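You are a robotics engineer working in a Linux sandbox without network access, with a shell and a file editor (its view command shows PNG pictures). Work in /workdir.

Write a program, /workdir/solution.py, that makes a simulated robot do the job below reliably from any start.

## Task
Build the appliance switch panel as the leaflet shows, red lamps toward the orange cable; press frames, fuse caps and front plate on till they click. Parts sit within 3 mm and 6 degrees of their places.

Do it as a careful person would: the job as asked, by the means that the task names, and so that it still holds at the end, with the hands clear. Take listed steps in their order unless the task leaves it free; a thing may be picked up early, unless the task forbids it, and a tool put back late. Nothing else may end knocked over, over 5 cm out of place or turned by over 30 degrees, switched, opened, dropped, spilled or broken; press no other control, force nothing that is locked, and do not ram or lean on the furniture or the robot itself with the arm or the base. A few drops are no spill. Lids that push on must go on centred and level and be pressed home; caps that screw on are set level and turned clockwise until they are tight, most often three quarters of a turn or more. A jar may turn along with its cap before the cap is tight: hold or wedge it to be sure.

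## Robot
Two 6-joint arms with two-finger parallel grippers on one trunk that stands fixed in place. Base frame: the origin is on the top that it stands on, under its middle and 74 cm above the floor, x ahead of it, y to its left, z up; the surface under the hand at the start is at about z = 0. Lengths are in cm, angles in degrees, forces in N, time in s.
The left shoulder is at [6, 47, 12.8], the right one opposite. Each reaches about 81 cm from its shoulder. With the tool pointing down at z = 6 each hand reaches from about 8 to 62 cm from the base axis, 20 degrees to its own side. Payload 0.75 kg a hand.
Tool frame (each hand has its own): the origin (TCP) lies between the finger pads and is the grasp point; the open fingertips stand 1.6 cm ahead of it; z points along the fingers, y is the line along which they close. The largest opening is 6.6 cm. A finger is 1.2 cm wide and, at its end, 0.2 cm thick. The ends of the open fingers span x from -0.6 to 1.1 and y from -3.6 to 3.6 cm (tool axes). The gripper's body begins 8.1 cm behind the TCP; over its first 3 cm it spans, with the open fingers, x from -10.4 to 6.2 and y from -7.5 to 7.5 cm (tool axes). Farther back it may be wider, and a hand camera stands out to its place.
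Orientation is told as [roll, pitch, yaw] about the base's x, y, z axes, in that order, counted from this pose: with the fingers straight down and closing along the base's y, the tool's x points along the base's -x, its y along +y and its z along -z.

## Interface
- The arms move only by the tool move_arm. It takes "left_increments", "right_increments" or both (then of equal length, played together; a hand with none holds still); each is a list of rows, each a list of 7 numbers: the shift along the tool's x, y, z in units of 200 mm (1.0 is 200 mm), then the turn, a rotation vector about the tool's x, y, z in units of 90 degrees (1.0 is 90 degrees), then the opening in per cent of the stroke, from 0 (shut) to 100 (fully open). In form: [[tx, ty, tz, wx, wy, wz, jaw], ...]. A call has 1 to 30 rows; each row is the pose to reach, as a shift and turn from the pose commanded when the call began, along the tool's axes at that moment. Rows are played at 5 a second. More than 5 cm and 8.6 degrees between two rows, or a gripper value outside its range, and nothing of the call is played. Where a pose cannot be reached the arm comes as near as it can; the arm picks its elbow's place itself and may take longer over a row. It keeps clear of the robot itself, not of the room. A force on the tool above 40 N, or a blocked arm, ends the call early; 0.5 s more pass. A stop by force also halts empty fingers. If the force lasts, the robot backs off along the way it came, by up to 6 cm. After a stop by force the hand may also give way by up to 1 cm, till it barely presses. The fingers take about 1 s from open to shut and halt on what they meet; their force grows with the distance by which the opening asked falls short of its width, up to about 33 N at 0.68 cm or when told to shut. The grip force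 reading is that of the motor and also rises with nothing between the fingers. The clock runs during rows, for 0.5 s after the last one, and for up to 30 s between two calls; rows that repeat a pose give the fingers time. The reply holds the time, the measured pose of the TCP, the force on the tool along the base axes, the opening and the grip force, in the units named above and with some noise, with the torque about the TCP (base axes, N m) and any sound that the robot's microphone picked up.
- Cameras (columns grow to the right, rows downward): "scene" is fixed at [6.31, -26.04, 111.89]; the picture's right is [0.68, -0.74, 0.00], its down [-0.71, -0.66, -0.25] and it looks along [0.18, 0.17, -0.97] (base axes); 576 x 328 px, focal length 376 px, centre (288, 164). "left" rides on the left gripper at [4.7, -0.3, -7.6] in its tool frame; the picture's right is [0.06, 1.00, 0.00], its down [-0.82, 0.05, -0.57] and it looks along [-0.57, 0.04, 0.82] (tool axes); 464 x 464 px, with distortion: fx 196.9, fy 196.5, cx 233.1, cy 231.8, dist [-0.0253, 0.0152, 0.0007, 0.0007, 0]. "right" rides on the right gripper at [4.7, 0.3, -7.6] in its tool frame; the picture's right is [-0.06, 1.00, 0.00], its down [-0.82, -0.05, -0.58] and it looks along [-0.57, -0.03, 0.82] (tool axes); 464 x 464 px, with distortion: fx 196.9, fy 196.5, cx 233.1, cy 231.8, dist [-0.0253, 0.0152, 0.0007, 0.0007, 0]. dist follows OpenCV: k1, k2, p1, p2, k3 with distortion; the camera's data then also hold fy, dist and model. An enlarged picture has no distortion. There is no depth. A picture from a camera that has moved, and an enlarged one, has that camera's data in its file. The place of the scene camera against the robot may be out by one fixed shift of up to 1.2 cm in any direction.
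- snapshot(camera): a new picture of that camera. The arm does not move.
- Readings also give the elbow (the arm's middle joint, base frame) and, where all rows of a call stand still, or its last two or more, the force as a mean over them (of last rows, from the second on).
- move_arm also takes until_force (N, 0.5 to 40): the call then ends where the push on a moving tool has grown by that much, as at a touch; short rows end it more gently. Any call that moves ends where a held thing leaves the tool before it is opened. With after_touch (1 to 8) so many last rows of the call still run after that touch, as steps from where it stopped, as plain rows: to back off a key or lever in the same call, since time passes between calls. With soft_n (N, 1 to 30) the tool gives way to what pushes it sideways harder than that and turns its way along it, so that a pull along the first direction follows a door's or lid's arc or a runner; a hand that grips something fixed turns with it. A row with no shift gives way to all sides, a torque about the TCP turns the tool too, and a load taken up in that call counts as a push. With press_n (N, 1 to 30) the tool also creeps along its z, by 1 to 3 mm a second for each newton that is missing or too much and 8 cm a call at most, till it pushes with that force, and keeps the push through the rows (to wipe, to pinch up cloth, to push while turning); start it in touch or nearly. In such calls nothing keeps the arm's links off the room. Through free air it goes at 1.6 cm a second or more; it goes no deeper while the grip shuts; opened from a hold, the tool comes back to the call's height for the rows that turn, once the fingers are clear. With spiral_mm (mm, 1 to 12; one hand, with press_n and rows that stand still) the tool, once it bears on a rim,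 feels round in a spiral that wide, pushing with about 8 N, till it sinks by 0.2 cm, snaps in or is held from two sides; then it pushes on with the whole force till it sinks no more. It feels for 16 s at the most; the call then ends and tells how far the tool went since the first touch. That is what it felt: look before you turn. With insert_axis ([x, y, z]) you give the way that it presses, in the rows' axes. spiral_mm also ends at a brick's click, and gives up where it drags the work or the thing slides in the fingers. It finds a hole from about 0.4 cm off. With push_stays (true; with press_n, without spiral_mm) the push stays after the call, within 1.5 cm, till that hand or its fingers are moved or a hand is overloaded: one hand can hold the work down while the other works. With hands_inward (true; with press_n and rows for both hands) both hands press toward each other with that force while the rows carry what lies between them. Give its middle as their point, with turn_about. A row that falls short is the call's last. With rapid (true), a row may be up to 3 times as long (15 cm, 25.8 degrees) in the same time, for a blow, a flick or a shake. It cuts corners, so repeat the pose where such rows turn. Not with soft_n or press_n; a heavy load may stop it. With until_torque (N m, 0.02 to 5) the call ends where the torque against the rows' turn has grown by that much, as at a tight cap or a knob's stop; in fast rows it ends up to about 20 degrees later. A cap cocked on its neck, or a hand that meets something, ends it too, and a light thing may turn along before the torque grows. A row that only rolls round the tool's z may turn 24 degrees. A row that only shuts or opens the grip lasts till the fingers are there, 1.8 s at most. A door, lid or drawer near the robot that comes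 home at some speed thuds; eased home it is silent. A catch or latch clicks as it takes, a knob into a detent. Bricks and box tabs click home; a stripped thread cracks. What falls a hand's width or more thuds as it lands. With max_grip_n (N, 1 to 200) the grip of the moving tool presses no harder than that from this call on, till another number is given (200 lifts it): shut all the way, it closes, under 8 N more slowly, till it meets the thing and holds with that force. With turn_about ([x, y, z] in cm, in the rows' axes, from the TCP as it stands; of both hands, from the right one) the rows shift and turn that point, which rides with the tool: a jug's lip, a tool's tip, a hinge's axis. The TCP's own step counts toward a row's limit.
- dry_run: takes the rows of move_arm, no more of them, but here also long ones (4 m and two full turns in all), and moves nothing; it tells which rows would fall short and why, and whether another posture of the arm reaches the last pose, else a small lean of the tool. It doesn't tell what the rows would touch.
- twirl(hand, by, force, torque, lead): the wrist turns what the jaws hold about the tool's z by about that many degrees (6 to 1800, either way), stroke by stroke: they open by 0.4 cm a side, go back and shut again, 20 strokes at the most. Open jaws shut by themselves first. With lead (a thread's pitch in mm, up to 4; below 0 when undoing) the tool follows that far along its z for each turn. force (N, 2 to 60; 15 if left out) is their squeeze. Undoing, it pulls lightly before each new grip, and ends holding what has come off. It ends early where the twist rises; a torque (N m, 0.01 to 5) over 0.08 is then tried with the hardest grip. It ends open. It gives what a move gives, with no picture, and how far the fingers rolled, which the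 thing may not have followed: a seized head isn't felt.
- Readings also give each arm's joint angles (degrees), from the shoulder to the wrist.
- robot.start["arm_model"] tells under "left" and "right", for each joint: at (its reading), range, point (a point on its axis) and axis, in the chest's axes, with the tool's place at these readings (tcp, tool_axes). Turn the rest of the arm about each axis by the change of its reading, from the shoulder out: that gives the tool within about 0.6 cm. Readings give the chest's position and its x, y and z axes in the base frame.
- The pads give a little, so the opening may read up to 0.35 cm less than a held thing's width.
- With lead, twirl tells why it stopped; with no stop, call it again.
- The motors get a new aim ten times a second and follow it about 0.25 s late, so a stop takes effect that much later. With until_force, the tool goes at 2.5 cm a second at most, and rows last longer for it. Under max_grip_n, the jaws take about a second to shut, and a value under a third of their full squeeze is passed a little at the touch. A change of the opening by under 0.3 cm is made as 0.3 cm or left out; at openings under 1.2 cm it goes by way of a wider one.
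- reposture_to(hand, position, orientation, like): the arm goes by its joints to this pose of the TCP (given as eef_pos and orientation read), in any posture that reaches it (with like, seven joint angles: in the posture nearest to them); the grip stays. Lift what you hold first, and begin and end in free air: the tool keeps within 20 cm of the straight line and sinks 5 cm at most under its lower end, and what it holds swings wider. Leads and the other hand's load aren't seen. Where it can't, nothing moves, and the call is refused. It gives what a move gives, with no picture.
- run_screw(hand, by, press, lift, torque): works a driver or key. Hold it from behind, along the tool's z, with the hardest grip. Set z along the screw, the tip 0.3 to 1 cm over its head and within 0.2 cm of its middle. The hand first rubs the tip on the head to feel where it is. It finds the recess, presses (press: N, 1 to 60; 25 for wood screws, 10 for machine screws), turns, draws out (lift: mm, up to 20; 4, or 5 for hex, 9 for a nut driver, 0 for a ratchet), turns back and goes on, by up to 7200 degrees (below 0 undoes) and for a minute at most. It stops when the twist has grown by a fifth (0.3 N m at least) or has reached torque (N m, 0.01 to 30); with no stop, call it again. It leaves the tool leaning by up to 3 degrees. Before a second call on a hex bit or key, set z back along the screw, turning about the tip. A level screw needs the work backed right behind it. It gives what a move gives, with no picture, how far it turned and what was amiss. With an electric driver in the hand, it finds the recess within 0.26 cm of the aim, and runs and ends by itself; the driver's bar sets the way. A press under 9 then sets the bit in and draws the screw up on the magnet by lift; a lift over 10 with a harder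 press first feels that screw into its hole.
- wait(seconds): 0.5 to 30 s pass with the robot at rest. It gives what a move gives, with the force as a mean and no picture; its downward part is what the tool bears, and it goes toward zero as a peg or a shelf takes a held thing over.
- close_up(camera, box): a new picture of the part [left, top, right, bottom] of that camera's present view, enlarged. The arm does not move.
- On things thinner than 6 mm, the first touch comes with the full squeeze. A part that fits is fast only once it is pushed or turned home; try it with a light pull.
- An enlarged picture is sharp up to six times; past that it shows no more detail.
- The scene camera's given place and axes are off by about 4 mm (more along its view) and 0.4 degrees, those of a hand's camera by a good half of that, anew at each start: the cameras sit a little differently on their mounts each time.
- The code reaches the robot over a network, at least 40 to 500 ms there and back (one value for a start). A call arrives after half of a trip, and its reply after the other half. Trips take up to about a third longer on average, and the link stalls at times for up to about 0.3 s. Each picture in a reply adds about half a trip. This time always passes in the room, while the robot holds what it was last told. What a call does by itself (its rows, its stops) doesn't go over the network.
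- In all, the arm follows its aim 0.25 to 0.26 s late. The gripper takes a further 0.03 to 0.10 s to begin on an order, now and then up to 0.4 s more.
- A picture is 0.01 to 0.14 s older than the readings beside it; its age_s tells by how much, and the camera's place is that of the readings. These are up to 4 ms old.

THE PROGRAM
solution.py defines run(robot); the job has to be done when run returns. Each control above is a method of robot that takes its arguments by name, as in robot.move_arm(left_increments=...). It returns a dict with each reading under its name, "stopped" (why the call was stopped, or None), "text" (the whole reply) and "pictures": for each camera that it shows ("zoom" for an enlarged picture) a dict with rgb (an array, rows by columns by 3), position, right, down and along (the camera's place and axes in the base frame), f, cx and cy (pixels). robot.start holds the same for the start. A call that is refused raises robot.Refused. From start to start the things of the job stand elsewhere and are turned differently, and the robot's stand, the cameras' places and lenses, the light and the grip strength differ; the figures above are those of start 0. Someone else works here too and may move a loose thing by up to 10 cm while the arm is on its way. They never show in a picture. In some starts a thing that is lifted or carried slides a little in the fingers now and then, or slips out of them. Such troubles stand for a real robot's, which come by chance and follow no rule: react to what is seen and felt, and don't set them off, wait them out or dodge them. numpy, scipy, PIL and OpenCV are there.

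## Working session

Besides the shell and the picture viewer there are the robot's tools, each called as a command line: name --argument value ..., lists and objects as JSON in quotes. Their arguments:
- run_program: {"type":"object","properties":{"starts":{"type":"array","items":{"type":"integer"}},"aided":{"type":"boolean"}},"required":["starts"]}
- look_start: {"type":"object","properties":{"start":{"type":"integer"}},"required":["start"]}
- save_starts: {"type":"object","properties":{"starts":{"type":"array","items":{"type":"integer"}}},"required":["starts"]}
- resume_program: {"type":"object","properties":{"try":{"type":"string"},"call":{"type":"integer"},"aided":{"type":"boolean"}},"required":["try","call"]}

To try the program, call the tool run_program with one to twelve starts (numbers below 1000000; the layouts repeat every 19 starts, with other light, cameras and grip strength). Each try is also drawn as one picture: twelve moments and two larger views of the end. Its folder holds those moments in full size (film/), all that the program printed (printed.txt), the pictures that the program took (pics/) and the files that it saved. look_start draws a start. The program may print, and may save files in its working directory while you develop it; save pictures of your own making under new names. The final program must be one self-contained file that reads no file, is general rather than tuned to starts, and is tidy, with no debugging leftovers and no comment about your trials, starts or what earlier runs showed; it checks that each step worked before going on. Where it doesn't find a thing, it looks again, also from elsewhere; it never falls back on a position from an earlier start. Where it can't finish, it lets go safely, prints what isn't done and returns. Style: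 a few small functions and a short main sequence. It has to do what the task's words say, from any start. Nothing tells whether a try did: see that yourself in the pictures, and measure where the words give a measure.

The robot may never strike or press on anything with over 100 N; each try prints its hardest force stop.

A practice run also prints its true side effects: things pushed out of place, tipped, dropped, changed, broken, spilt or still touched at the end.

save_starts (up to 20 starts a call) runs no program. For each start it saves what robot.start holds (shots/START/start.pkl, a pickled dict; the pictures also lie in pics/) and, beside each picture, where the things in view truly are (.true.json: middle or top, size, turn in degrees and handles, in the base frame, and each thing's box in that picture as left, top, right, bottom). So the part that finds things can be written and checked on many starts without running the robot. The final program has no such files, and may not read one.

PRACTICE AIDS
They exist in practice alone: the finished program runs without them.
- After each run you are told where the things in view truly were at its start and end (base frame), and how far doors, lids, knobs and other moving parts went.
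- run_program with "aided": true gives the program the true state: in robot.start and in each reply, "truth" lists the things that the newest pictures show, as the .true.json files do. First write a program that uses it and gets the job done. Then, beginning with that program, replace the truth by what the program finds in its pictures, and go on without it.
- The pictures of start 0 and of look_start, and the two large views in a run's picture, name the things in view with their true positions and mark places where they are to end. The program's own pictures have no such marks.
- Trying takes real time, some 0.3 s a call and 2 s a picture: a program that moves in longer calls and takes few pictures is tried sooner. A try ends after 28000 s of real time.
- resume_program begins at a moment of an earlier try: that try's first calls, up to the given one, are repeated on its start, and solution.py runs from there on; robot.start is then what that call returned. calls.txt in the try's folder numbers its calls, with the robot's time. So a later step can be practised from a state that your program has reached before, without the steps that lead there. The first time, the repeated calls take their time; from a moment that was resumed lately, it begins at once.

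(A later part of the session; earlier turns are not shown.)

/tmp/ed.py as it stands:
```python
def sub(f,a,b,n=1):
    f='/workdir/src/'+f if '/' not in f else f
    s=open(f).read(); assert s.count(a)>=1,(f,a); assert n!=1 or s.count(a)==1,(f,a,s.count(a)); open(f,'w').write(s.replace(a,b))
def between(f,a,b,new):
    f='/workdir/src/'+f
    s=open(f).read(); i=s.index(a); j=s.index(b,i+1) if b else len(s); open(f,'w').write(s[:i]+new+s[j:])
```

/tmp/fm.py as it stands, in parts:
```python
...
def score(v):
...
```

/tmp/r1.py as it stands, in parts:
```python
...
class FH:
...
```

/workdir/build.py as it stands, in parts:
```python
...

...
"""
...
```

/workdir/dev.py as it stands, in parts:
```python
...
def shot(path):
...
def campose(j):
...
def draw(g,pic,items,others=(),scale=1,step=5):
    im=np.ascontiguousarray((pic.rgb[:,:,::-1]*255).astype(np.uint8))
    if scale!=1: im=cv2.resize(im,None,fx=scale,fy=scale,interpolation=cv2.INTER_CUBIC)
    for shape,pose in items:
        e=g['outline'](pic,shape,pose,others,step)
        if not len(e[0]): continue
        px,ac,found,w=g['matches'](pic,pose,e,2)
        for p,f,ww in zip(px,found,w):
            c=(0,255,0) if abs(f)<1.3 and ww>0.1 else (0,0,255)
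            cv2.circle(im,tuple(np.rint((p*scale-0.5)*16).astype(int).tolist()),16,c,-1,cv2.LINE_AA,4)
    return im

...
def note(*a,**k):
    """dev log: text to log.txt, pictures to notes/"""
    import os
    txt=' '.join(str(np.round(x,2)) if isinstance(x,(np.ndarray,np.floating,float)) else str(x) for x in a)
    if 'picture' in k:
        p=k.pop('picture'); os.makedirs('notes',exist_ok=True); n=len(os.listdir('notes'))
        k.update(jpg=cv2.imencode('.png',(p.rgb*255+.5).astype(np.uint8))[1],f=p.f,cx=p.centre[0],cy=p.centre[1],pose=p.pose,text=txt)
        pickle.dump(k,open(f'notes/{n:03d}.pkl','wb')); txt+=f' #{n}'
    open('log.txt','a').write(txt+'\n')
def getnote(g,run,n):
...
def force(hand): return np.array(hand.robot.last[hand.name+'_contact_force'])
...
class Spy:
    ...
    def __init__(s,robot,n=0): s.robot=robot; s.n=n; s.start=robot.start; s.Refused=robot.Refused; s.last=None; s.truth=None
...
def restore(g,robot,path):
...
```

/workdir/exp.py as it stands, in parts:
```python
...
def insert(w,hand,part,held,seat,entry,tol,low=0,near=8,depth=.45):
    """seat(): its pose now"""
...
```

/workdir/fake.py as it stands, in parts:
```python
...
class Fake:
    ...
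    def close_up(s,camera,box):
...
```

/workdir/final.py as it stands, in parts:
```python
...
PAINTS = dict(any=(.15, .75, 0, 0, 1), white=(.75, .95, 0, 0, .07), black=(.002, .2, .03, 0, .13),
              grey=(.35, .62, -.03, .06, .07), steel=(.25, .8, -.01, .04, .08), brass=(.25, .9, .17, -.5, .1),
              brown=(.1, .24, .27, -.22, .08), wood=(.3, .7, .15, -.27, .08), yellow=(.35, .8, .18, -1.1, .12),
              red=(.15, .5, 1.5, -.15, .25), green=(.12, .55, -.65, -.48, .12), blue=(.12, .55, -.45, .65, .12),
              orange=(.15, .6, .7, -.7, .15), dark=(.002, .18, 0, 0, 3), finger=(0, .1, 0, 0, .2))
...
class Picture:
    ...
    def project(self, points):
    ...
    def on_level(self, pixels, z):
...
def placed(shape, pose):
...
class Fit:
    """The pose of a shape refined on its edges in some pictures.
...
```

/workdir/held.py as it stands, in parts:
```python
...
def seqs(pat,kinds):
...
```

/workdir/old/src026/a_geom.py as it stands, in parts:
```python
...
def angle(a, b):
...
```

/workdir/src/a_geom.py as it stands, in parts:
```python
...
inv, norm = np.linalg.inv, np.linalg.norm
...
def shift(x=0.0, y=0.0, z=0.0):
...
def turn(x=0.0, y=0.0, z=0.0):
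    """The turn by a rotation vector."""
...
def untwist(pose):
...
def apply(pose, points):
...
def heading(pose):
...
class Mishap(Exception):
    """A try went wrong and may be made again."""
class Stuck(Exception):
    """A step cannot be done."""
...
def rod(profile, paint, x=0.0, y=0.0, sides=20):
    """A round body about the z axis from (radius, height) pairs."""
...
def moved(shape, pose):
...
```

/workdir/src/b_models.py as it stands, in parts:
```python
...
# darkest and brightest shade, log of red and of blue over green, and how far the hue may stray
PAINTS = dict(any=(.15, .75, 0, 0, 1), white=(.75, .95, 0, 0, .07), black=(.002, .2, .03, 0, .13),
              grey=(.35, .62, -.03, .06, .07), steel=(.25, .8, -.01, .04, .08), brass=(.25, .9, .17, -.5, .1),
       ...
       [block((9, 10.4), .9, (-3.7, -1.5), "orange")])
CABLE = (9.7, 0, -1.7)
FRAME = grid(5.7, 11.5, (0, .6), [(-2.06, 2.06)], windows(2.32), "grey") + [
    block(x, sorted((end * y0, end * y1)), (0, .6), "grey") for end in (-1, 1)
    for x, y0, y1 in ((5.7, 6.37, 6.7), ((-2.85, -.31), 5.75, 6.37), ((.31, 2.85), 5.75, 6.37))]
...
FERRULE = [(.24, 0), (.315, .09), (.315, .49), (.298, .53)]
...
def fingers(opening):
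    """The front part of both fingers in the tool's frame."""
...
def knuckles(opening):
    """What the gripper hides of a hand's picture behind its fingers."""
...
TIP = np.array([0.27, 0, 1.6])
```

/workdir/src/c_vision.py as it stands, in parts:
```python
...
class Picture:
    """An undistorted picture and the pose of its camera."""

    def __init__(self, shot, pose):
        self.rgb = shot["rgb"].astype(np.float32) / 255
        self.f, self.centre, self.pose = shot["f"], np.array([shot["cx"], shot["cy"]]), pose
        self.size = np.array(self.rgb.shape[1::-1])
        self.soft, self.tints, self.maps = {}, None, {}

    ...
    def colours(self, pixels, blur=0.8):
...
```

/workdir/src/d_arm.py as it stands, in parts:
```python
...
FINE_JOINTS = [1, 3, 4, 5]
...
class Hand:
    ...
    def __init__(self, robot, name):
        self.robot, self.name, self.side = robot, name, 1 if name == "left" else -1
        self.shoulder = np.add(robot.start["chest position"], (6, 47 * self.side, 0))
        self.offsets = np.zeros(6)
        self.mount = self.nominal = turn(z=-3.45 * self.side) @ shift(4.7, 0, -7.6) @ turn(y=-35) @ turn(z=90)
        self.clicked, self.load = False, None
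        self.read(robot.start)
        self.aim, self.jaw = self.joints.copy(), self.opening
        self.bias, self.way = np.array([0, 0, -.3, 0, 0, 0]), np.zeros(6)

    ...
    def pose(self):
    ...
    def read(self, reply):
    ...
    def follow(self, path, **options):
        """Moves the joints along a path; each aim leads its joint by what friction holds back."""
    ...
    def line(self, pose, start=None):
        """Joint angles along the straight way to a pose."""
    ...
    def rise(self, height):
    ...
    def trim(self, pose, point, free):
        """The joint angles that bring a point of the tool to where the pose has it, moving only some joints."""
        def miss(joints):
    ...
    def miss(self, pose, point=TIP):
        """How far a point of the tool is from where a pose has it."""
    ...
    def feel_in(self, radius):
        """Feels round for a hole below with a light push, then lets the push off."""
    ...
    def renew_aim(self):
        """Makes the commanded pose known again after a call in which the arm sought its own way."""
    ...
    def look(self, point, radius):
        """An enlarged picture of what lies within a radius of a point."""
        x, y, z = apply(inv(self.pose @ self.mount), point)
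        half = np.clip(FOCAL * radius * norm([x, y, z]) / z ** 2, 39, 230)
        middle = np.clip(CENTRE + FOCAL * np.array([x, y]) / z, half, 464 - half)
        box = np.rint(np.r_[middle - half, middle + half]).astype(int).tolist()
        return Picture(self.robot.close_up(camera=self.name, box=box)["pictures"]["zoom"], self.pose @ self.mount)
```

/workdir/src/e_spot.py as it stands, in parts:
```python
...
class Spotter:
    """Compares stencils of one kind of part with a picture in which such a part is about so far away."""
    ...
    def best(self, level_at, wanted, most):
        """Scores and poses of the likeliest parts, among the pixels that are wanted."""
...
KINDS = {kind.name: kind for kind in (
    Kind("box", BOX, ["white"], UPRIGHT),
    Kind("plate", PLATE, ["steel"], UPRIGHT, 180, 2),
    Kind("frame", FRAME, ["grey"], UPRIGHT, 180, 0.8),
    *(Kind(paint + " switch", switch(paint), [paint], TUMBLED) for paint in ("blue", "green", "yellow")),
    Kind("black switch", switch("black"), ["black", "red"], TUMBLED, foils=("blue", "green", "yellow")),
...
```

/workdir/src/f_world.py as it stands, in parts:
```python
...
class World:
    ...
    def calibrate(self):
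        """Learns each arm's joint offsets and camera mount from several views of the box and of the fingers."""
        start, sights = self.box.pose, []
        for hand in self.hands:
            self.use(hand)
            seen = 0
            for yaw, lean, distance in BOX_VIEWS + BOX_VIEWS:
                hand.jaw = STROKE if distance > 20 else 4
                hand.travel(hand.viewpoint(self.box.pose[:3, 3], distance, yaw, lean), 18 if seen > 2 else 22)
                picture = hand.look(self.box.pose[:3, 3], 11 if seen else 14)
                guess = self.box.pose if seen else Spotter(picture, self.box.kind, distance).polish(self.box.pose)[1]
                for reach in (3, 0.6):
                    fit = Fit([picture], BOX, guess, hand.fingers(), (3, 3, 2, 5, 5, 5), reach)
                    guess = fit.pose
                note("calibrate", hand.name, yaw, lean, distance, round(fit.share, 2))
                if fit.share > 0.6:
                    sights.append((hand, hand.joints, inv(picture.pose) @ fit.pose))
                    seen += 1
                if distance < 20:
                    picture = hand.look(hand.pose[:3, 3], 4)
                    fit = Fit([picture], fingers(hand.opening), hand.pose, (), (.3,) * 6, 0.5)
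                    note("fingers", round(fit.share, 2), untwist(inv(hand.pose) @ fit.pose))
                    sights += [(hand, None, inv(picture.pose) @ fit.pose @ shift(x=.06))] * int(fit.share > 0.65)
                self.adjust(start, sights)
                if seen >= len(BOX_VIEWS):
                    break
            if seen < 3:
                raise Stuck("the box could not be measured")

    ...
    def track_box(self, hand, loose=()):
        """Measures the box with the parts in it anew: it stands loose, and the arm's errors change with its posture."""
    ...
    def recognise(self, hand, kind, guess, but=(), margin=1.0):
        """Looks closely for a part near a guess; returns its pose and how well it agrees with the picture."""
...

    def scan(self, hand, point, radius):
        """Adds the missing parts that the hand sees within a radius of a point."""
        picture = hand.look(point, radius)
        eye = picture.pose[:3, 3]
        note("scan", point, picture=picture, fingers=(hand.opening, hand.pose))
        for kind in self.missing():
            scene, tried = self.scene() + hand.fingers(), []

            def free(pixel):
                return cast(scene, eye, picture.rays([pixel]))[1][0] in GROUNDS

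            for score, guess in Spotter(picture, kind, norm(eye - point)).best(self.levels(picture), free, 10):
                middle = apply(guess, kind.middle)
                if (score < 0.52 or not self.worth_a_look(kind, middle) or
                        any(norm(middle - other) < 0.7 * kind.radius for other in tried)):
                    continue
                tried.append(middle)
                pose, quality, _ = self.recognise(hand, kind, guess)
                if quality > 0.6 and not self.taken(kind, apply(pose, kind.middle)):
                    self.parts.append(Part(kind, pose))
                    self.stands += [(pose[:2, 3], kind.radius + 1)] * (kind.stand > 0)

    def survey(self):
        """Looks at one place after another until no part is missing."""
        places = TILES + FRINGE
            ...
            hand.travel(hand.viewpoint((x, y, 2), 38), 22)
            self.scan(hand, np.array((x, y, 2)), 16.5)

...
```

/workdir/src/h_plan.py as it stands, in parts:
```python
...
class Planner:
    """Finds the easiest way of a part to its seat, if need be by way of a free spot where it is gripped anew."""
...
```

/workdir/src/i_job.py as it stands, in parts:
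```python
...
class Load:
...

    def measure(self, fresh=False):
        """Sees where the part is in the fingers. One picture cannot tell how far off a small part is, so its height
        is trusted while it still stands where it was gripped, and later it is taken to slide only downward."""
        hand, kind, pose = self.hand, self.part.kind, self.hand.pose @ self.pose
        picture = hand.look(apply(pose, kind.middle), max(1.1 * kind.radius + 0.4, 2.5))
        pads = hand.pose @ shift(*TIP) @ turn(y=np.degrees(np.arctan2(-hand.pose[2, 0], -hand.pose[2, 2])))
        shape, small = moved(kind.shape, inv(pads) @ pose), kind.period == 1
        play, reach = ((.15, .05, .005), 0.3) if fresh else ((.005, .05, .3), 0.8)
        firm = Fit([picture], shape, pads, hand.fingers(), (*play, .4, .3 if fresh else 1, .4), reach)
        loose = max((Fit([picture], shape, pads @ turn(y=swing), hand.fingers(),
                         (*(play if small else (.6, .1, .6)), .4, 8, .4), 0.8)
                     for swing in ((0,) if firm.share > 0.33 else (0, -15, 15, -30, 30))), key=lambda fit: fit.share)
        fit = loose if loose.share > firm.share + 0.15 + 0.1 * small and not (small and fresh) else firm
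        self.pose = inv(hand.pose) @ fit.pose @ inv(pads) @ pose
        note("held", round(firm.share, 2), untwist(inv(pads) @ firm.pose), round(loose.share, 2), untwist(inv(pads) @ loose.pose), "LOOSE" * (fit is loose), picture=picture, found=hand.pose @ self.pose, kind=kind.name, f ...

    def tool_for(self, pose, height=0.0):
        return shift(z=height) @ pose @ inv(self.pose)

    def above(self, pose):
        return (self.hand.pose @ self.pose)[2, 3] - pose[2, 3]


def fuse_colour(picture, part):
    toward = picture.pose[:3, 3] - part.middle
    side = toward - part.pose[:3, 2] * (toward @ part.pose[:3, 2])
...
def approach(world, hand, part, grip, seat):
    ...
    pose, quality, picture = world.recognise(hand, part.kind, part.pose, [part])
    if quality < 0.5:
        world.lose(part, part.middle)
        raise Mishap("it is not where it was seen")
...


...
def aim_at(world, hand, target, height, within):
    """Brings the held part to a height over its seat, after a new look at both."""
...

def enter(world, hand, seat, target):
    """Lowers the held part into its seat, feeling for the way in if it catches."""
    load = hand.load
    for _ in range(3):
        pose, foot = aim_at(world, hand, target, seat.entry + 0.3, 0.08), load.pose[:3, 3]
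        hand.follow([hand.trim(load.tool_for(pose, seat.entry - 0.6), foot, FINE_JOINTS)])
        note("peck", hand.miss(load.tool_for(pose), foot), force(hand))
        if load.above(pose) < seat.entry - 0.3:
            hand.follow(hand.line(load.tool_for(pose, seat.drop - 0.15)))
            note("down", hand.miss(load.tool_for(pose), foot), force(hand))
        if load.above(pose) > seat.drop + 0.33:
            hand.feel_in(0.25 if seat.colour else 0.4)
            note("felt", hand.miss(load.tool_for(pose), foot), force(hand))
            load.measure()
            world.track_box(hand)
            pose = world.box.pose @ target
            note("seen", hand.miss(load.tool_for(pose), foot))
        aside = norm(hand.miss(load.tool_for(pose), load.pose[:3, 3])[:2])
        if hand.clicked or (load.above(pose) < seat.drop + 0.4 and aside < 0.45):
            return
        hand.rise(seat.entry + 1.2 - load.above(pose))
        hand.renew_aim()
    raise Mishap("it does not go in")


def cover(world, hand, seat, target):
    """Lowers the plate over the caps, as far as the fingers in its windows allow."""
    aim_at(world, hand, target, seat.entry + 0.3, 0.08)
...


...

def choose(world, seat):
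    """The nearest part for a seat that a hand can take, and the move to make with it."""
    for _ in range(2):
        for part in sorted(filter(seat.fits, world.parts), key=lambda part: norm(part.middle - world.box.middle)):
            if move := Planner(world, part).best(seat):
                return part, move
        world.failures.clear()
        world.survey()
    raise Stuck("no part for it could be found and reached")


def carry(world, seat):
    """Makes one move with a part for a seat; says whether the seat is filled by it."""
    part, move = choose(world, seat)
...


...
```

View /workdir/pics/m.png

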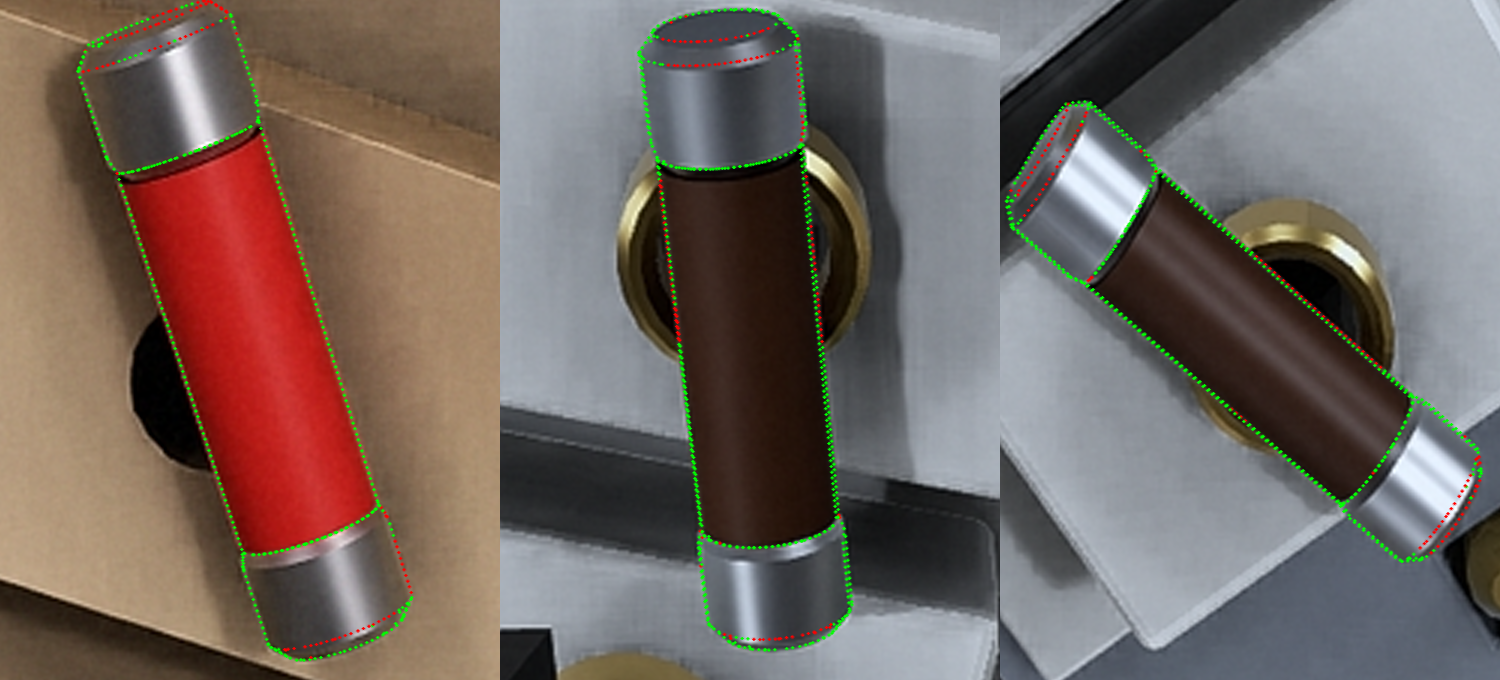

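```bash
cd /workdir; cat > /tmp/e3.py <<'EOF'
exec(open('/tmp/ed.py').read())
between('b_models.py','FERRULE = ','CAP = ','''FERRULE = [(.268, 0), (.318, .05), (.318, .465), (.296, .49)]
FUSE = [rod(FERRULE, "steel", sides=16), rod([(.296, .49), (.296, 2.05)], "dark", sides=16),
        rod([(r, 2.54 - z) for r, z in FERRULE], "steel", sides=16)]
RACKED_FUSE = [rod([(.39, 1.19), (.39, 1.2)], "dark"), rod([(.296, 1.2), (.296, 2.05)], "dark"), FUSE[2]]
''')
EOF
python3 /tmp/e3.py; cat > /tmp/sw.py <<'EOF'
import sys; sys.path.insert(0,'/workdir')
from dev import *
import re
from held import seqs
g=sys.modules['sol'].__dict__; globals().update({k:v for k,v in g.items() if k[0]!='_'}); cv2.setNumThreads(1)
ims=[]; R=[]
def frame(P,pose):
    local=inv(pose)@P@shift(*TIP); return pose@shift(z=local[2,3])@turn(z=heading(local)+180)
for c in seqs(sys.argv[1],['fuse']):
    if len(c['n'])<3: continue
    row=[]
    for i,n in enumerate(c['n'][:3]):
        p,k=getnote(g,c['run'],n); o,P=k['fingers']; F=placed(fingers(o-.1)+knuckles(o),P)
        if i==0:
            B=k['before']; base=frame(P,B); f=Fit([p],moved(RACKED_FUSE[1:],inv(base)@B),base,F,(.15,.05,.005,.4,.3,.4),.3,3); d=untwist(inv(base)@f.pose)
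            new=f.pose@inv(base)@B; L0=inv(P)@new; row.append(f'{f.share:.2f} z0 {B[2,3]:.2f} x{d[0]:+.2f} y{d[1]:+.2f}')
        else:
            base=frame(P,P@L0); shape=moved(FUSE,inv(base)@P@L0)
            fits=[Fit([p],shape,base@turn(y=s),F,(.005,.05,.15,.4,5,.1),.4,3) for s in (-8,0,8)]
            f=max(fits,key=lambda f:f.share); d=untwist(inv(base)@f.pose); new=f.pose@inv(base)@P@L0
            row.append(f'{f.share:.2f} y{d[1]:+.2f} z{d[2]:+.2f} sw{d[4]:+.1f}')
            if i==2: row.append(f'foot {P[:3,:3].T@(new[:3,3]-k["found"][:3,3])}'); R.append([d[2],d[4]])
        if i!=1:
            im=draw(g,p,[(FUSE if i else RACKED_FUSE[1:],new)],placed(fingers(o-.1),P),2,3); cc=(2*p.project(apply(new,(0,0,1.25)))).astype(int); im=cv2.resize(im[max(cc[1]-230,0):cc[1]+270,cc[0]-125:cc[0]+125],(128,256)); ims.append(im)
    print(c['run'][-2:],c['first'],round(angle(P[:3,2],(0,0,-1))),' | '.join(row))
print(np.median(R,0),np.std(R,0))
ims=ims[:48]
cv2.imwrite('/workdir/pics/m.png',np.vstack([np.hstack(ims[i:i+12]) for i in range(0,len(ims),12)]))
EOF
python3 /tmp/sw.py '027*'
```

```text
19 down 1 0.31 z0 1.08 x+0.01 y+0.00 | 0.56 y-0.01 z+0.04 sw-2.4 | 0.49 y-0.01 z+0.05 sw-2.3 | foot [ 0.07  0.   -0.21]
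19 down 1 0.31 z0 1.07 x+0.02 y-0.00 | 0.57 y-0.01 z+0.04 sw-2.1 | 0.50 y-0.01 z+0.06 sw-1.8 | foot [ 0.06  0.   -0.18]
19 felt 0 0.29 z0 1.07 x-0.02 y-0.00 | 0.54 y-0.01 z+0.06 sw-2.8 | 0.49 y-0.00 z+0.06 sw-2.8 | foot [ 0.2   0.01 -0.56]
20 felt 19 0.27 z0 1.35 x+0.01 y+0.00 | 0.58 y+0.01 z+0.02 sw-1.6 | 0.58 y+0.00 z+0.02 sw-1.6 | foot [-0.08 -0.   -0.05]
20 down 18 0.30 z0 1.37 x+0.01 y+0.01 | 0.63 y+0.00 z+0.02 sw-2.1 | 0.66 y+0.00 z+0.01 sw-2.0 | foot [-0.03  0.01 -0.16]
20 down 4 0.34 z0 1.24 x+0.01 y-0.01 | 0.60 y+0.02 z+0.03 sw-2.0 | 0.63 y+0.01 z+0.02 sw-2.0 | foot [ 0.1   0.02 -0.28]
20 felt 2 0.45 z0 1.23 x-0.03 y+0.01 | 0.72 y-0.02 z+0.03 sw-2.3 | 0.66 y-0.02 z+0.05 sw-2.2 | foot [ 0.07  0.01 -0.19]
21 down 12 0.28 z0 1.33 x+0.04 y-0.05 | 0.56 y+0.02 z+0.02 sw-1.6 | 0.58 y+0.01 z+0.01 sw-1.5 | foot [ 0.14  0.03 -0.44]
21 felt 11 0.27 z0 1.40 x+0.02 y-0.04 | 0.62 y+0.01 z+0.01 sw-1.3 | 0.67 y+0.01 z+0.01 sw-1.3 | foot [-0.04 -0.    0.1 ]
21 down 13 0.36 z0 1.24 x+0.05 y-0.05 | 0.61 y+0.01 z+0.02 sw-1.5 | 0.64 y+0.01 z+0.01 sw-1.5 | foot [-0.06  0.01 -0.08]
21 down 6 0.37 z0 1.25 x+0.17 y-0.05 | 0.67 y+0.00 z-0.07 sw+3.1 | 0.70 y+0.00 z-0.06 sw+3.0 | foot [-0.09 -0.01  0.3 ]
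22 down 10 0.42 z0 1.26 x+0.03 y-0.03 | 0.63 y-0.00 z+0.02 sw-2.4 | 0.66 y-0.00 z+0.02 sw-2.4 | foot [ 0.09  0.02 -0.31]
22 felt 10 0.30 z0 1.32 x+0.03 y-0.02 | 0.61 y+0.01 z+0.02 sw-2.1 | 0.64 y+0.01 z+0.02 sw-2.1 | foot [ 0.09  0.01 -0.31]
22 down 12 0.35 z0 1.22 x+0.06 y-0.04 | 0.58 y+0.01 z+0.04 sw-2.5 | 0.62 y+0.01 z+0.03 sw-2.5 | foot [-0.12  0.   -0.4 ]
22 down 14 0.39 z0 1.23 x+0.03 y-0.03 | 0.59 y+0.00 z+0.02 sw-1.1 | 0.62 y+0.00 z+0.01 sw-1.2 | foot [-0.23 -0.02 -0.25]
23 down 10 0.30 z0 1.32 x+0.10 y+0.01 | 0.61 y-0.02 z+0.02 sw-2.3 | 0.68 y-0.01 z+0.02 sw-2.2 | foot [ 0.01 -0.   -0.03]
23 felt 26 0.23 z0 1.30 x-0.01 y+0.03 | 0.60 y-0.00 z+0.05 sw-2.1 | 0.62 y-0.00 z+0.05 sw-2.1 | foot [-0.12 -0.   -0.  ]
23 down 17 0.21 z0 1.37 x+0.01 y-0.01 | 0.54 y+0.05 z+0.03 sw-3.2 | 0.58 y+0.04 z+0.04 sw-3.2 | foot [ 0.1   0.02 -0.35]
23 felt 11 0.24 z0 1.26 x-0.00 y+0.02 | 0.57 y-0.01 z+0.05 sw-1.8 | 0.61 y-0.00 z+0.05 sw-1.7 | foot [ 0.11  0.02 -0.34]
25 down 11 0.28 z0 1.18 x+0.01 y-0.01 | 0.57 y+0.01 z+0.03 sw-3.1 | 0.60 y+0.01 z+0.03 sw-2.9 | foot [ 0.1  -0.   -0.31]
25 down 17 0.23 z0 1.24 x-0.01 y-0.03 | 0.58 y+0.01 z+0.03 sw-2.7 | 0.65 y+0.01 z+0.02 sw-2.6 | foot [ 0.1   0.01 -0.34]
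25 down 10 0.46 z0 1.13 x-0.03 y-0.03 | 0.64 y+0.00 z+0.03 sw-2.6 | 0.64 y+0.00 z+0.03 sw-2.6 | foot [ 0.07  0.   -0.23]
25 down 11 0.25 z0 1.24 x+0.05 y-0.04 | 0.60 y+0.03 z+0.00 sw-0.1 | 0.64 y+0.02 z-0.00 sw-0.2 | foot [-0.04 -0.    0.11]
27 felt 14 0.31 z0 1.27 x+0.05 y-0.04 | 0.63 y+0.05 z+0.02 sw-4.3 | 0.62 y+0.04 z+0.01 sw-4.2 | foot [-0.02 -0.    0.04]
27 felt 12 0.29 z0 1.27 x+0.00 y-0.02 | 0.48 y-0.00 z+0.02 sw-1.8 | 0.55 y-0.00 z+0.04 sw-1.1 | foot [ 0.13  0.   -0.4 ]
27 felt 4 0.36 z0 1.12 x+0.01 y-0.03 | 0.56 y+0.00 z+0.05 sw-2.7 | 0.57 y+0.01 z+0.04 sw-2.5 | foot [ 0.14  0.02 -0.42]
27 felt 4 0.34 z0 1.13 x+0.01 y-0.03 | 0.58 y+0.00 z+0.04 sw-2.9 | 0.59 y+0.00 z+0.04 sw-2.8 | foot [ 0.12  0.   -0.35]
30 down 1 0.41 z0 1.03 x+0.02 y-0.03 | 0.59 y+0.00 z+0.04 sw-1.6 | 0.55 y-0.00 z+0.04 sw-1.5 | foot [ 0.02 -0.   -0.07]
30 down 1 0.30 z0 1.07 x-0.01 y-0.03 | 0.59 y+0.00 z+0.03 sw-1.9 | 0.61 y+0.01 z+0.06 sw-1.8 | foot [ 0.04  0.01 -0.13]
30 down 1 0.40 z0 1.06 x+0.02 y-0.02 | 0.62 y-0.00 z+0.01 sw-0.2 | 0.61 y-0.01 z+0.02 sw+0.1 | foot [-0.02  0.    0.04]
30 down 2 0.37 z0 1.07 x+0.01 y-0.02 | 0.41 y+0.00 z+0.30 sw+1.8 | 0.59 y-0.01 z+0.05 sw-2.7 | foot [ 0.04  0.   -0.12]
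33 down 17 0.29 z0 1.28 x-0.02 y-0.00 | 0.58 y+0.01 z+0.04 sw-3.1 | 0.62 y+0.01 z+0.04 sw-3.0 | foot [-0.06  0.   -0.11]
33 down 18 0.30 z0 1.31 x+0.01 y+0.00 | 0.61 y-0.00 z+0.02 sw-1.8 | 0.64 y-0.00 z-0.12 sw-1.7 | foot [-0.04  0.    0.02]
33 down 3 0.33 z0 1.19 x-0.01 y-0.01 | 0.58 y+0.02 z+0.07 sw-3.4 | 0.64 y+0.01 z+0.04 sw-3.3 | foot [ 0.11  0.01 -0.33]
33 down 1 0.36 z0 1.16 x-0.01 y-0.01 | 0.64 y-0.00 z+0.06 sw-1.5 | 0.56 y-0.00 z+0.04 sw-1.4 | foot [-0.01 -0.    0.  ]
35 felt 17 0.39 z0 1.26 x+0.02 y-0.00 | 0.61 y+0.00 z+0.02 sw-2.1 | 0.64 y+0.00 z+0.02 sw-2.1 | foot [-0.07  0.   -0.04]
35 down 12 0.37 z0 1.24 x+0.02 y-0.01 | 0.63 y+0.02 z+0.01 sw-1.4 | 0.68 y+0.01 z+0.01 sw-1.4 | foot [ 0.09  0.   -0.3 ]
35 down 5 0.44 z0 1.19 x+0.01 y-0.01 | 0.60 y+0.00 z+0.03 sw-2.4 | 0.69 y+0.00 z+0.02 sw-2.2 | foot [ 0.13  0.01 -0.39]
35 down 17 0.40 z0 1.17 x+0.06 y+0.00 | 0.59 y-0.01 z-0.01 sw+0.4 | 0.59 y-0.01 z-0.02 sw+0.5 | foot [-0.23 -0.01 -0.29]
36 felt 1 0.31 z0 1.21 x+0.02 y-0.03 | 0.61 y+0.01 z+0.04 sw-3.0 | 0.59 y+0.01 z+0.05 sw-2.9 | foot [ 0.17  0.01 -0.49]
36 down 2 0.34 z0 1.18 x-0.02 y-0.02 | 0.64 y-0.01 z+0.05 sw-2.4 | 0.61 y-0.01 z+0.06 sw-2.2 | foot [ 0.04  0.01 -0.1 ]
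36 down 2 0.33 z0 1.19 x-0.02 y-0.02 | 0.60 y+0.00 z+0.04 sw-2.8 | 0.60 y-0.01 z+0.06 sw-2.5 | foot [ 0.05  0.01 -0.14]
36 down 3 0.33 z0 1.20 x-0.00 y-0.02 | 0.32 y+0.01 z+0.14 sw+6.8 | 0.52 y-0.01 z+0.09 sw-3.7 | foot [ 0.07  0.   -0.22]
37 down 2 0.28 z0 1.30 x+0.14 y-0.06 | 0.63 y+0.01 z-0.29 sw-1.7 | 0.62 y+0.01 z-0.29 sw-1.7 | foot [-0.06 -0.    0.16]
37 down 1 0.34 z0 1.33 x-0.01 y-0.05 | 0.61 y+0.00 z+0.03 sw-2.0 | 0.59 y-0.00 z+0.04 sw-1.8 | foot [ 0.06  0.   -0.17]
37 down 1 0.47 z0 1.30 x+0.01 y-0.06 | 0.67 y+0.02 z+0.00 sw-1.6 | 0.69 y+0.02 z+0.01 sw-1.6 | foot [-0.01  0.    0.02]
37 down 2 0.36 z0 1.31 x+0.01 y-0.05 | 0.64 y+0.01 z+0.05 sw-2.4 | 0.63 y-0.00 z+0.06 sw-2.1 | foot [ 0.05 -0.   -0.13]
[ 0.03 -2.12] [0.06 1.13]
```

View /workdir/pics/m.png

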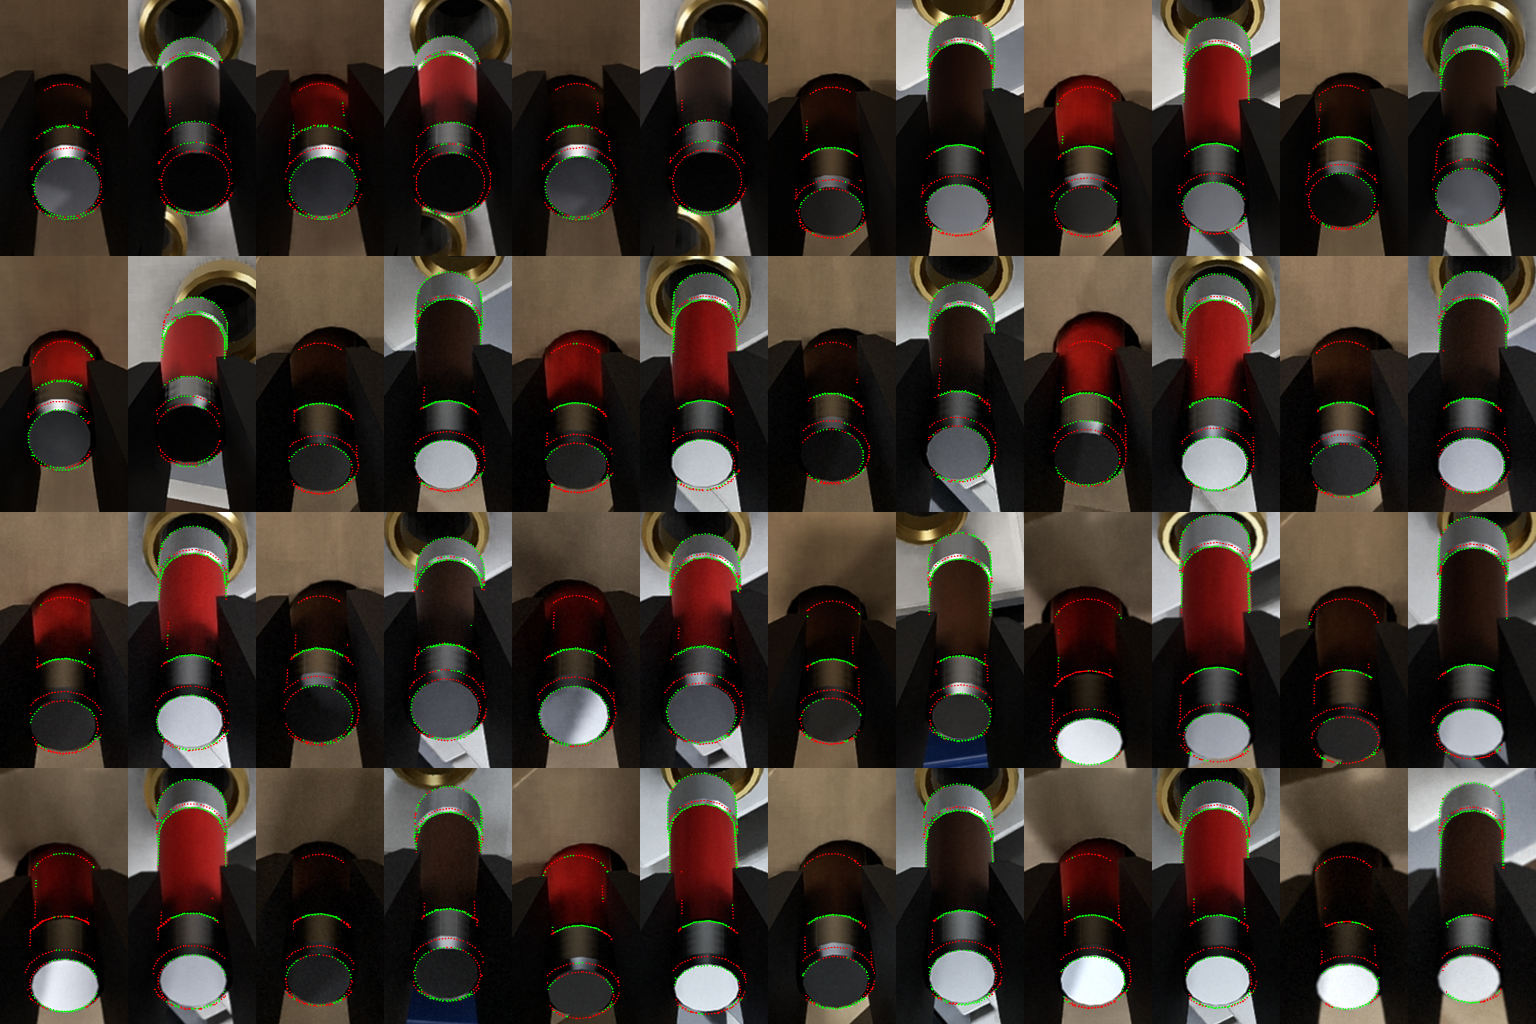

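```bash
cd /workdir; cat > /tmp/e4.py <<'EOF'
exec(open('/tmp/ed.py').read())
between('i_job.py','    def measure(self','    def tool_for','''    def measure(self, fresh=False):
        """Sees where the part is in the fingers. One picture cannot tell how far off a small part is, so its height
        is trusted while it still stands where it was gripped, and later it is taken to slide down or to swing."""
        hand, kind, pose = self.hand, self.part.kind, self.hand.pose @ self.pose
        picture = hand.look(apply(pose, kind.middle), max(1.1 * kind.radius + 0.4, 2.5))
        pads = hand.pose @ shift(*TIP) @ turn(y=np.degrees(np.arctan2(-hand.pose[2, 0], -hand.pose[2, 2])))
        shape, small, thin = moved(kind.shape, inv(pads) @ pose), kind.period == 1, kind.family == "fuse"

        def fitted(play, swing, reach, starts=(0,)):
            return max((Fit([picture], shape, pads @ turn(y=start), hand.fingers(), (*play, .4, swing, .4), reach,
                            3 if thin else 5) for start in starts), key=lambda fit: fit.share)

        if fresh:
            fit = fitted((.05, .05, .005), 0.3, 0) if thin else fitted((.15, .05, .005), 0.3, 0.3)
        else:
            fit = fitted((.005, .05, .15), 5, 0.4, (0, -8, 8)) if thin else fitted((.005, .05, .3), 1, 0.8)
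        firm = fit
        if not (small and fresh):
            starts = (0,) if fit.share > (0.5 if thin else 0.33) else (0, -15, 15, -30, 30, -45, 45)
            loose = fitted((.005, .05, .3) if small else (.6, .1, .6), 8, 0.8, starts)
            fit = loose if loose.share > fit.share + (0.25 if kind.name == "cap" else 0.15) else fit
        self.pose = inv(hand.pose) @ fit.pose @ inv(pads) @ pose
        note("held", round(firm.share, 2), untwist(inv(pads) @ firm.pose), round(fit.share, 2), untwist(inv(pads) @ fit.pose), "LOOSE" * (fit is not firm), picture=picture, found=hand.pose @ self.pose, kind=kind.name, fingers=(hand.opening, hand.pose), before=pose)

''')
between('i_job.py','def enter(','def cover(','''def enter(world, hand, seat, target):
    """Lowers the held part into its seat, feeling for the way in if it catches. As that may swing a fuse in the
    fingers, a fuse is first lifted and aimed anew a few times."""
    load, thin = hand.load, seat.kind.name == "fuse"
    for feel in [False] * 4 * thin + [True] * 3:
        pose, foot = aim_at(world, hand, target, seat.entry + 0.3, 0.06 if thin else 0.08), load.pose[:3, 3]
        hand.follow([hand.trim(load.tool_for(pose, seat.entry - 0.6), foot, FINE_JOINTS)])
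        note("peck", hand.miss(load.tool_for(pose), foot), force(hand))
        if load.above(pose) < seat.entry - 0.3:
            hand.follow(hand.line(load.tool_for(pose, seat.drop - 0.15)))
            note("down", hand.miss(load.tool_for(pose), foot), force(hand))
        if feel and load.above(pose) > seat.drop + 0.33:
            hand.feel_in(0.25 if thin else 0.4)
            note("felt", hand.miss(load.tool_for(pose), foot), force(hand))
            load.measure()
            world.track_box(hand)
            pose = world.box.pose @ target
            note("seen", hand.miss(load.tool_for(pose), foot))
        aside = norm(hand.miss(load.tool_for(pose), load.pose[:3, 3])[:2])
        if hand.clicked or (load.above(pose) < seat.drop + (0.6 if thin else 0.4) and aside < 0.45):
            return
        hand.rise(seat.entry + 1.2 - load.above(pose))
        hand.renew_aim()
    raise Mishap("it does not go in")


''')
# white balance
sub('c_vision.py','''    def __init__(self, shot, pose):
        self.rgb = shot["rgb"].astype(np.float32) / 255
''','''    def __init__(self, shot, pose, cast=(1, 1, 1)):
        self.rgb = shot["rgb"] / np.float32(255 * np.asarray(cast))
'''.replace('cast','white'))
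sub('d_arm.py','self.clicked, self.load = False, None','self.clicked, self.load, self.white = False, None, np.ones(3)')
sub('d_arm.py','''        return Picture(self.robot.close_up(camera=self.name, box=box)["pictures"]["zoom"], self.pose @ self.mount)''','''        shot = self.robot.close_up(camera=self.name, box=box)["pictures"]["zoom"]
        return Picture(shot, self.pose @ self.mount, self.white)''')
sub('f_world.py','''                    seen += 1
''','''                    rim = np.median(picture.colours(picture.project(apply(fit.pose, RIM))), 0)
                    seen += 1
                    hand.white = hand.white * (rim / rim.mean()) ** (1 / seen)
                    note("white", hand.white, rim)
''')
sub('f_world.py','''learns''' if 0 else '''"""Learns each arm's joint offsets and camera mount from several views of the box and of the fingers."""''','''"""Learns each arm's joint offsets, camera mount and colour cast from views of the box and of the fingers."""''')
sub('b_models.py','CABLE = (9.7, 0, -1.7)\n','CABLE = (9.7, 0, -1.7)\nRIM = [(x, y, 0) for x in (-6, -4.5, -1, 1, 4.5, 6) for y in (-6.3, 6.3)]\n')
# lenient second search
sub('f_world.py','def scan(self, hand, point, radius):\n        """Adds the missing parts that the hand sees within a radius of a point."""','def scan(self, hand, point, radius, sure):\n        """Adds the missing parts that the hand sees, with more than some sureness, within a radius of a point."""')
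sub('f_world.py','score < 0.52 or','score < sure - 0.08 or')
sub('f_world.py','quality > 0.6 and not','quality > sure and not')
sub('f_world.py','def survey(self):','def survey(self, sure=0.6):')
sub('f_world.py','np.array((x, y, 2)), 16.5)','np.array((x, y, 2)), 16.5, sure)')
between('i_job.py','def choose(','def carry(','''def choose(world, seat):
    """The nearest part for a seat that a hand can take, and the move to make with it."""
    for sure in (None, 0.52, 0.45):
        if sure:
            world.failures.clear()
            world.survey(sure)
        for part in sorted(filter(seat.fits, world.parts), key=lambda part: norm(part.middle - world.box.middle)):
            if move := Planner(world, part).best(seat):
                return part, move
    raise Stuck("no part for it could be found and reached")


''')
sub('i_job.py','''    if quality < 0.5:
''','''    if quality < 0.45:
''')
sub('/workdir/dev.py',"(p.rgb*255+.5).astype(np.uint8)","np.clip(p.rgb*255+.5,0,255).astype(np.uint8)")
sub('/workdir/dev.py',"(pic.rgb[:,:,::-1]*255).astype(np.uint8)","np.clip(pic.rgb[:,:,::-1]*255,0,255).astype(np.uint8)")
sub('/workdir/build.py',"if not re.match(r'\\s*note\\(',l)]","if not re.match(r'\\s*(note\\(|firm = fit$)',l)]")
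EOF
python3 /tmp/e4.py; python3 held.py '027*' fuse all | cut -c1-200 | tail -48 | awk 'NR%3==0'; python3 held.py '027*' cap,frame,switch,module,plate x | tail -8
```

```text
19 #143 0.40 +0.01 -0.00 +0.00 -0 | #144 0.57 -0.05 -0.01 -0.09 -3 | #145 0.49 -0.05 -0.01 -0.10 -3 felt [0.84 0.17 0.  ]
20 #135 0.47 +0.01 +0.04 -0.00 +0 | #136 0.59 -0.04 +0.02 -0.10 -2 | #137 0.64 -0.04 +0.01 -0.10 -2 down [ 0.22  0.   -0.02]
21 #131 0.41 +0.01 +0.03 -0.00 +0 | #132 0.60 -0.05 -0.00 -0.05 -2 | #133 0.64 -0.05 -0.01 -0.05 -2 felt [-0.09  0.06  0.02]
22 #119 0.45 +0.01 +0.06 -0.00 +0 | #120 0.60 -0.09 -0.02 -0.06 -3 | #121 0.65 -0.08 -0.02 -0.06 -3 down [ 0.09 -0.02 -0.02]
22 #144 0.41 -0.03 -0.03 +0.00 +0 | #145 0.63 -0.06 -0.03 -0.03 -1 | #146 0.64 -0.06 -0.03 -0.02 -1 down [-0.2  -0.05  0.05]
23 #143 0.48 +0.01 +0.06 -0.00 +0 | #144 0.53 -0.11 +0.06 -0.03 -3 | #145 0.61 -0.11 +0.06 -0.03 -3 down [ 0.24 -0.04 -0.07]
25 #123 0.42 +0.03 +0.05 -0.01 -0 | #124 0.55 -0.07 -0.01 -0.03 -3 | #125 0.61 -0.07 -0.02 -0.03 -3 down [ 0.24 -0.01 -0.07]
27 #133 0.37 +0.01 +0.04 -0.00 +0 | #134 0.65 -0.18 +0.05 -0.03 -5 | #135 0.65 -0.17 +0.04 -0.04 -4 felt [-0.15 -0.07  0.04]
27 #158 0.40 -0.01 +0.01 +0.00 -0 | #159 0.62 -0.10 -0.02 -0.05 -3 | #160 0.62 -0.09 -0.03 -0.04 -3 felt [ 0.07 -0.01 -0.  ]
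30 #151 0.51 -0.01 -0.01 -0.00 +0 | #152 0.62 -0.03 -0.03 -0.01 -0 | #153 0.64 -0.02 -0.02 -0.03 -0 down [-0.03  0.1   0.  ]
33 #129 0.49 +0.02 -0.02 -0.00 +0 | #130 0.62 -0.07 -0.00 -0.03 -2 | #131 0.64 -0.03 +0.00 +0.05 -2 down [ 0.11 -0.04 -0.04]
35 #129 0.65 -0.01 -0.01 +0.00 +0 | #130 0.58 -0.09 +0.01 -0.02 -2 | #131 0.65 -0.09 +0.01 -0.02 -2 felt [-0.51 -0.    0.16]
35 #154 0.38 -0.06 -0.01 +0.00 +0 | #155 0.61 -0.05 -0.01 +0.01 +0 | #156 0.62 -0.05 -0.01 +0.02 +0 down [-0.18 -0.03  0.05]
36 #137 0.49 +0.02 +0.01 +0.00 +0 | #138 0.58 -0.06 -0.02 -0.06 -3 | #139 0.57 -0.05 -0.02 -0.08 -3 down [-0.01  0.11  0.  ]
37 #135 0.43 +0.01 -0.04 +0.00 -0 | #136 0.63 -0.05 -0.04 -0.03 -2 | #137 0.58 -0.04 -0.04 -0.04 -2 down [0.05 0.08 0.  ]
47 loose 0 share [0.34 0.4  0.58] median [ 0.05 -0.02  0.2 ] mad [0.09 0.04 0.12] p90 [0.26 0.09 0.4 ]
33 #162 0.38 -0.04 -0.00 +0.00 +0 | #163 0.63 -0.02 -0.00 -0.01 +2 | #164 0.44 -0.02 -0.00 -0.00 +2 down [-0.37  0.01  0.03]
33 #180 0.47 +0.01 +0.00 +0.00 -0 | #181 0.47 +0.01 +0.01 +0.00 -0 | #182 0.53 +0.01 +0.01 +0.00 -1 down [ 0.33  0.03 -0.1 ]
35 #76 0.40 +0.10 -0.03 -0.09 +0 | #77 0.40L-0.15 +0.03 +0.17 -1 | #78 0.52 -0.22 -0.02 +0.06 -3 None None
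35 #81 0.52 -0.05 +0.00 -0.01 -1 | #82 0.49L+0.01 -0.02 +0.21 +3 | #83 0.40L+0.32 -0.01 +0.36 +8 down [0.01 0.01 0.  ]
36 #59 0.50 -0.00 +0.01 +0.00 +0 | #60 0.56 +0.01 +0.01 -0.00 +0 | #61 0.37 -0.01 -0.00 +0.00 -0 felt [-0.22  0.15  0.09]
37 #48 0.76 +0.02 +0.01 -0.01 +0 | #49 0.80 +0.02 +0.01 -0.03 +0 | #50 0.78 +0.03 +0.02 -0.05 +0 felt [0.29 0.03 0.06]
37 #177 0.57 -0.04 -0.05 +0.00 -0 | #178 0.57 -0.04 -0.05 +0.01 -0 | #179 0.42 -0.04 -0.05 +0.01 -0 felt [ 0.26 -0.04  0.01]
164 loose 10 share [0.36 0.42 0.55] median [ 0.   -0.01  0.  ] mad [0.04 0.03 0.06] p90 [0.16 0.08 0.2 ]
```

```bash
cd /workdir; cat > /tmp/r3.py <<'EOF'
exec(open('/tmp/r1.py').read().split('n=0\n')[0])
import collections; D=collections.defaultdict(list)
from multiprocessing import Pool
VAR=[(.002,.2,.03,0,.13),(.002,.24,0,.04,.15),(.002,.26,0,.05,.16)]
def one(run):
    global out
    res=[]; w=None; n=0
    for l in open(run+'/log.txt'):
        m=re.match(r'saved (s\d+)',l)
        if m: w,_=restore(g,R,f'{run}/{m[1]}.pkl')
        m=re.match(r'recognise (cap|black switch|fuse module|blue switch|green switch|yellow switch) \[(.*)\] (\S+) (\S+) (\S+) (\S+) #(\d+)',l)
        if m:
            n+=1
            if w is not None and n%3 and m[1]!='black switch': continue
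            p,k=getnote(g,run,int(m[7])); kind=KINDS[m[1]]
            W=w or restore(g,R,f'{run}/s0.pkl')[0]
            part=min((x for x in W.parts if x.kind.family==kind.family),key=lambda x:norm(x.pose[:3,3]-k['guess'][:3,3]))
            real=norm(part.middle-apply(k['found'],kind.middle))<1.5; q=[]
            for v in VAR:
                PAINTS['black']=v; p.maps={}; out=[]
                q.append(W.recognise(FH(p,k),kind,k['guess'],[part] if real else [],1.0)[1])
            res.append(((m[1] if m[1] in('cap','black switch') else 'other',real,'tumbled' if int(m[3])>20 else ''),q))
    return res
for res in Pool(8).map(one,sorted(glob.glob('runs/027*'))):
    for k,q in res: D[k].append(q)
for k,v in sorted(D.items()): print(k,len(v),'med',np.median(v,0),'min',np.min(v,0),'max',np.max(v,0))
for n in (276,296):
    j=shot(f'/workdir/runs/029_start46/pics/{n}_zoom.png'); r=[]
    for v in VAR:
        PAINTS['black']=v; p=Picture(j,campose(j),(.96,1,1.03)); kind=KINDS['black switch']; mid=p.on_level(p.size/2,1.2); sp=Spotter(p,kind,norm(mid-p.pose[:3,3]))
        s,pose=sp.best(lambda px:0,lambda px:True,6)[0]; fit=Fit([p],kind.shape,pose,(),(.6,.6,.6,6,6,6),.15*kind.radius); r.append((sp.score(fit.pose)+fit.share)/2)
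    print(n,np.array(r))
EOF
nproc; time python3 /tmp/r3.py
```

```text
2
('black switch', np.False_, '') 4 med [0.73 0.73 0.73] min [0.72 0.71 0.7 ] max [0.81 0.81 0.81]
('black switch', np.True_, '') 28 med [0.71 0.72 0.72] min [0.58 0.59 0.58] max [0.92 0.92 0.92]
('black switch', np.True_, 'tumbled') 8 med [0.62 0.63 0.63] min [0.58 0.57 0.57] max [0.68 0.69 0.69]
('cap', np.False_, '') 45 med [0.05 0.06 0.05] min [-0.32 -0.32 -0.32] max [0.75 0.75 0.75]
('cap', np.True_, '') 76 med [0.76 0.76 0.77] min [0.59 0.58 0.58] max [0.9  0.87 0.87]
('other', np.False_, '') 6 med [0.66 0.65 0.65] min [-0.39 -0.4  -0.4 ] max [0.78 0.77 0.77]
('other', np.False_, 'tumbled') 39 med [0.03 0.03 0.03] min [-0.21 -0.19 -0.2 ] max [0.39 0.77 0.79]
('other', np.True_, '') 126 med [0.78 0.78 0.78] min [0.57 0.56 0.52] max [0.92 0.92 0.92]
('other', np.True_, 'tumbled') 19 med [0.63 0.63 0.66] min [0.12 0.11 0.09] max [0.77 0.78 0.78]
276 [0.56 0.63 0.68]
296 [0.61 0.66 0.67]
real	2m38.955s
user	5m11.849s
sys	0m1.323s
```

```bash
cd /workdir; python3 - <<'EOF'
exec(open('/tmp/ed.py').read())
sub('b_models.py','black=(.002, .2, .03, 0, .13)','black=(.002, .24, 0, .04, .15)')
EOF
python3 build.py; cp harness.py solution.py
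```

```text
1422 lines; over 120: []
```

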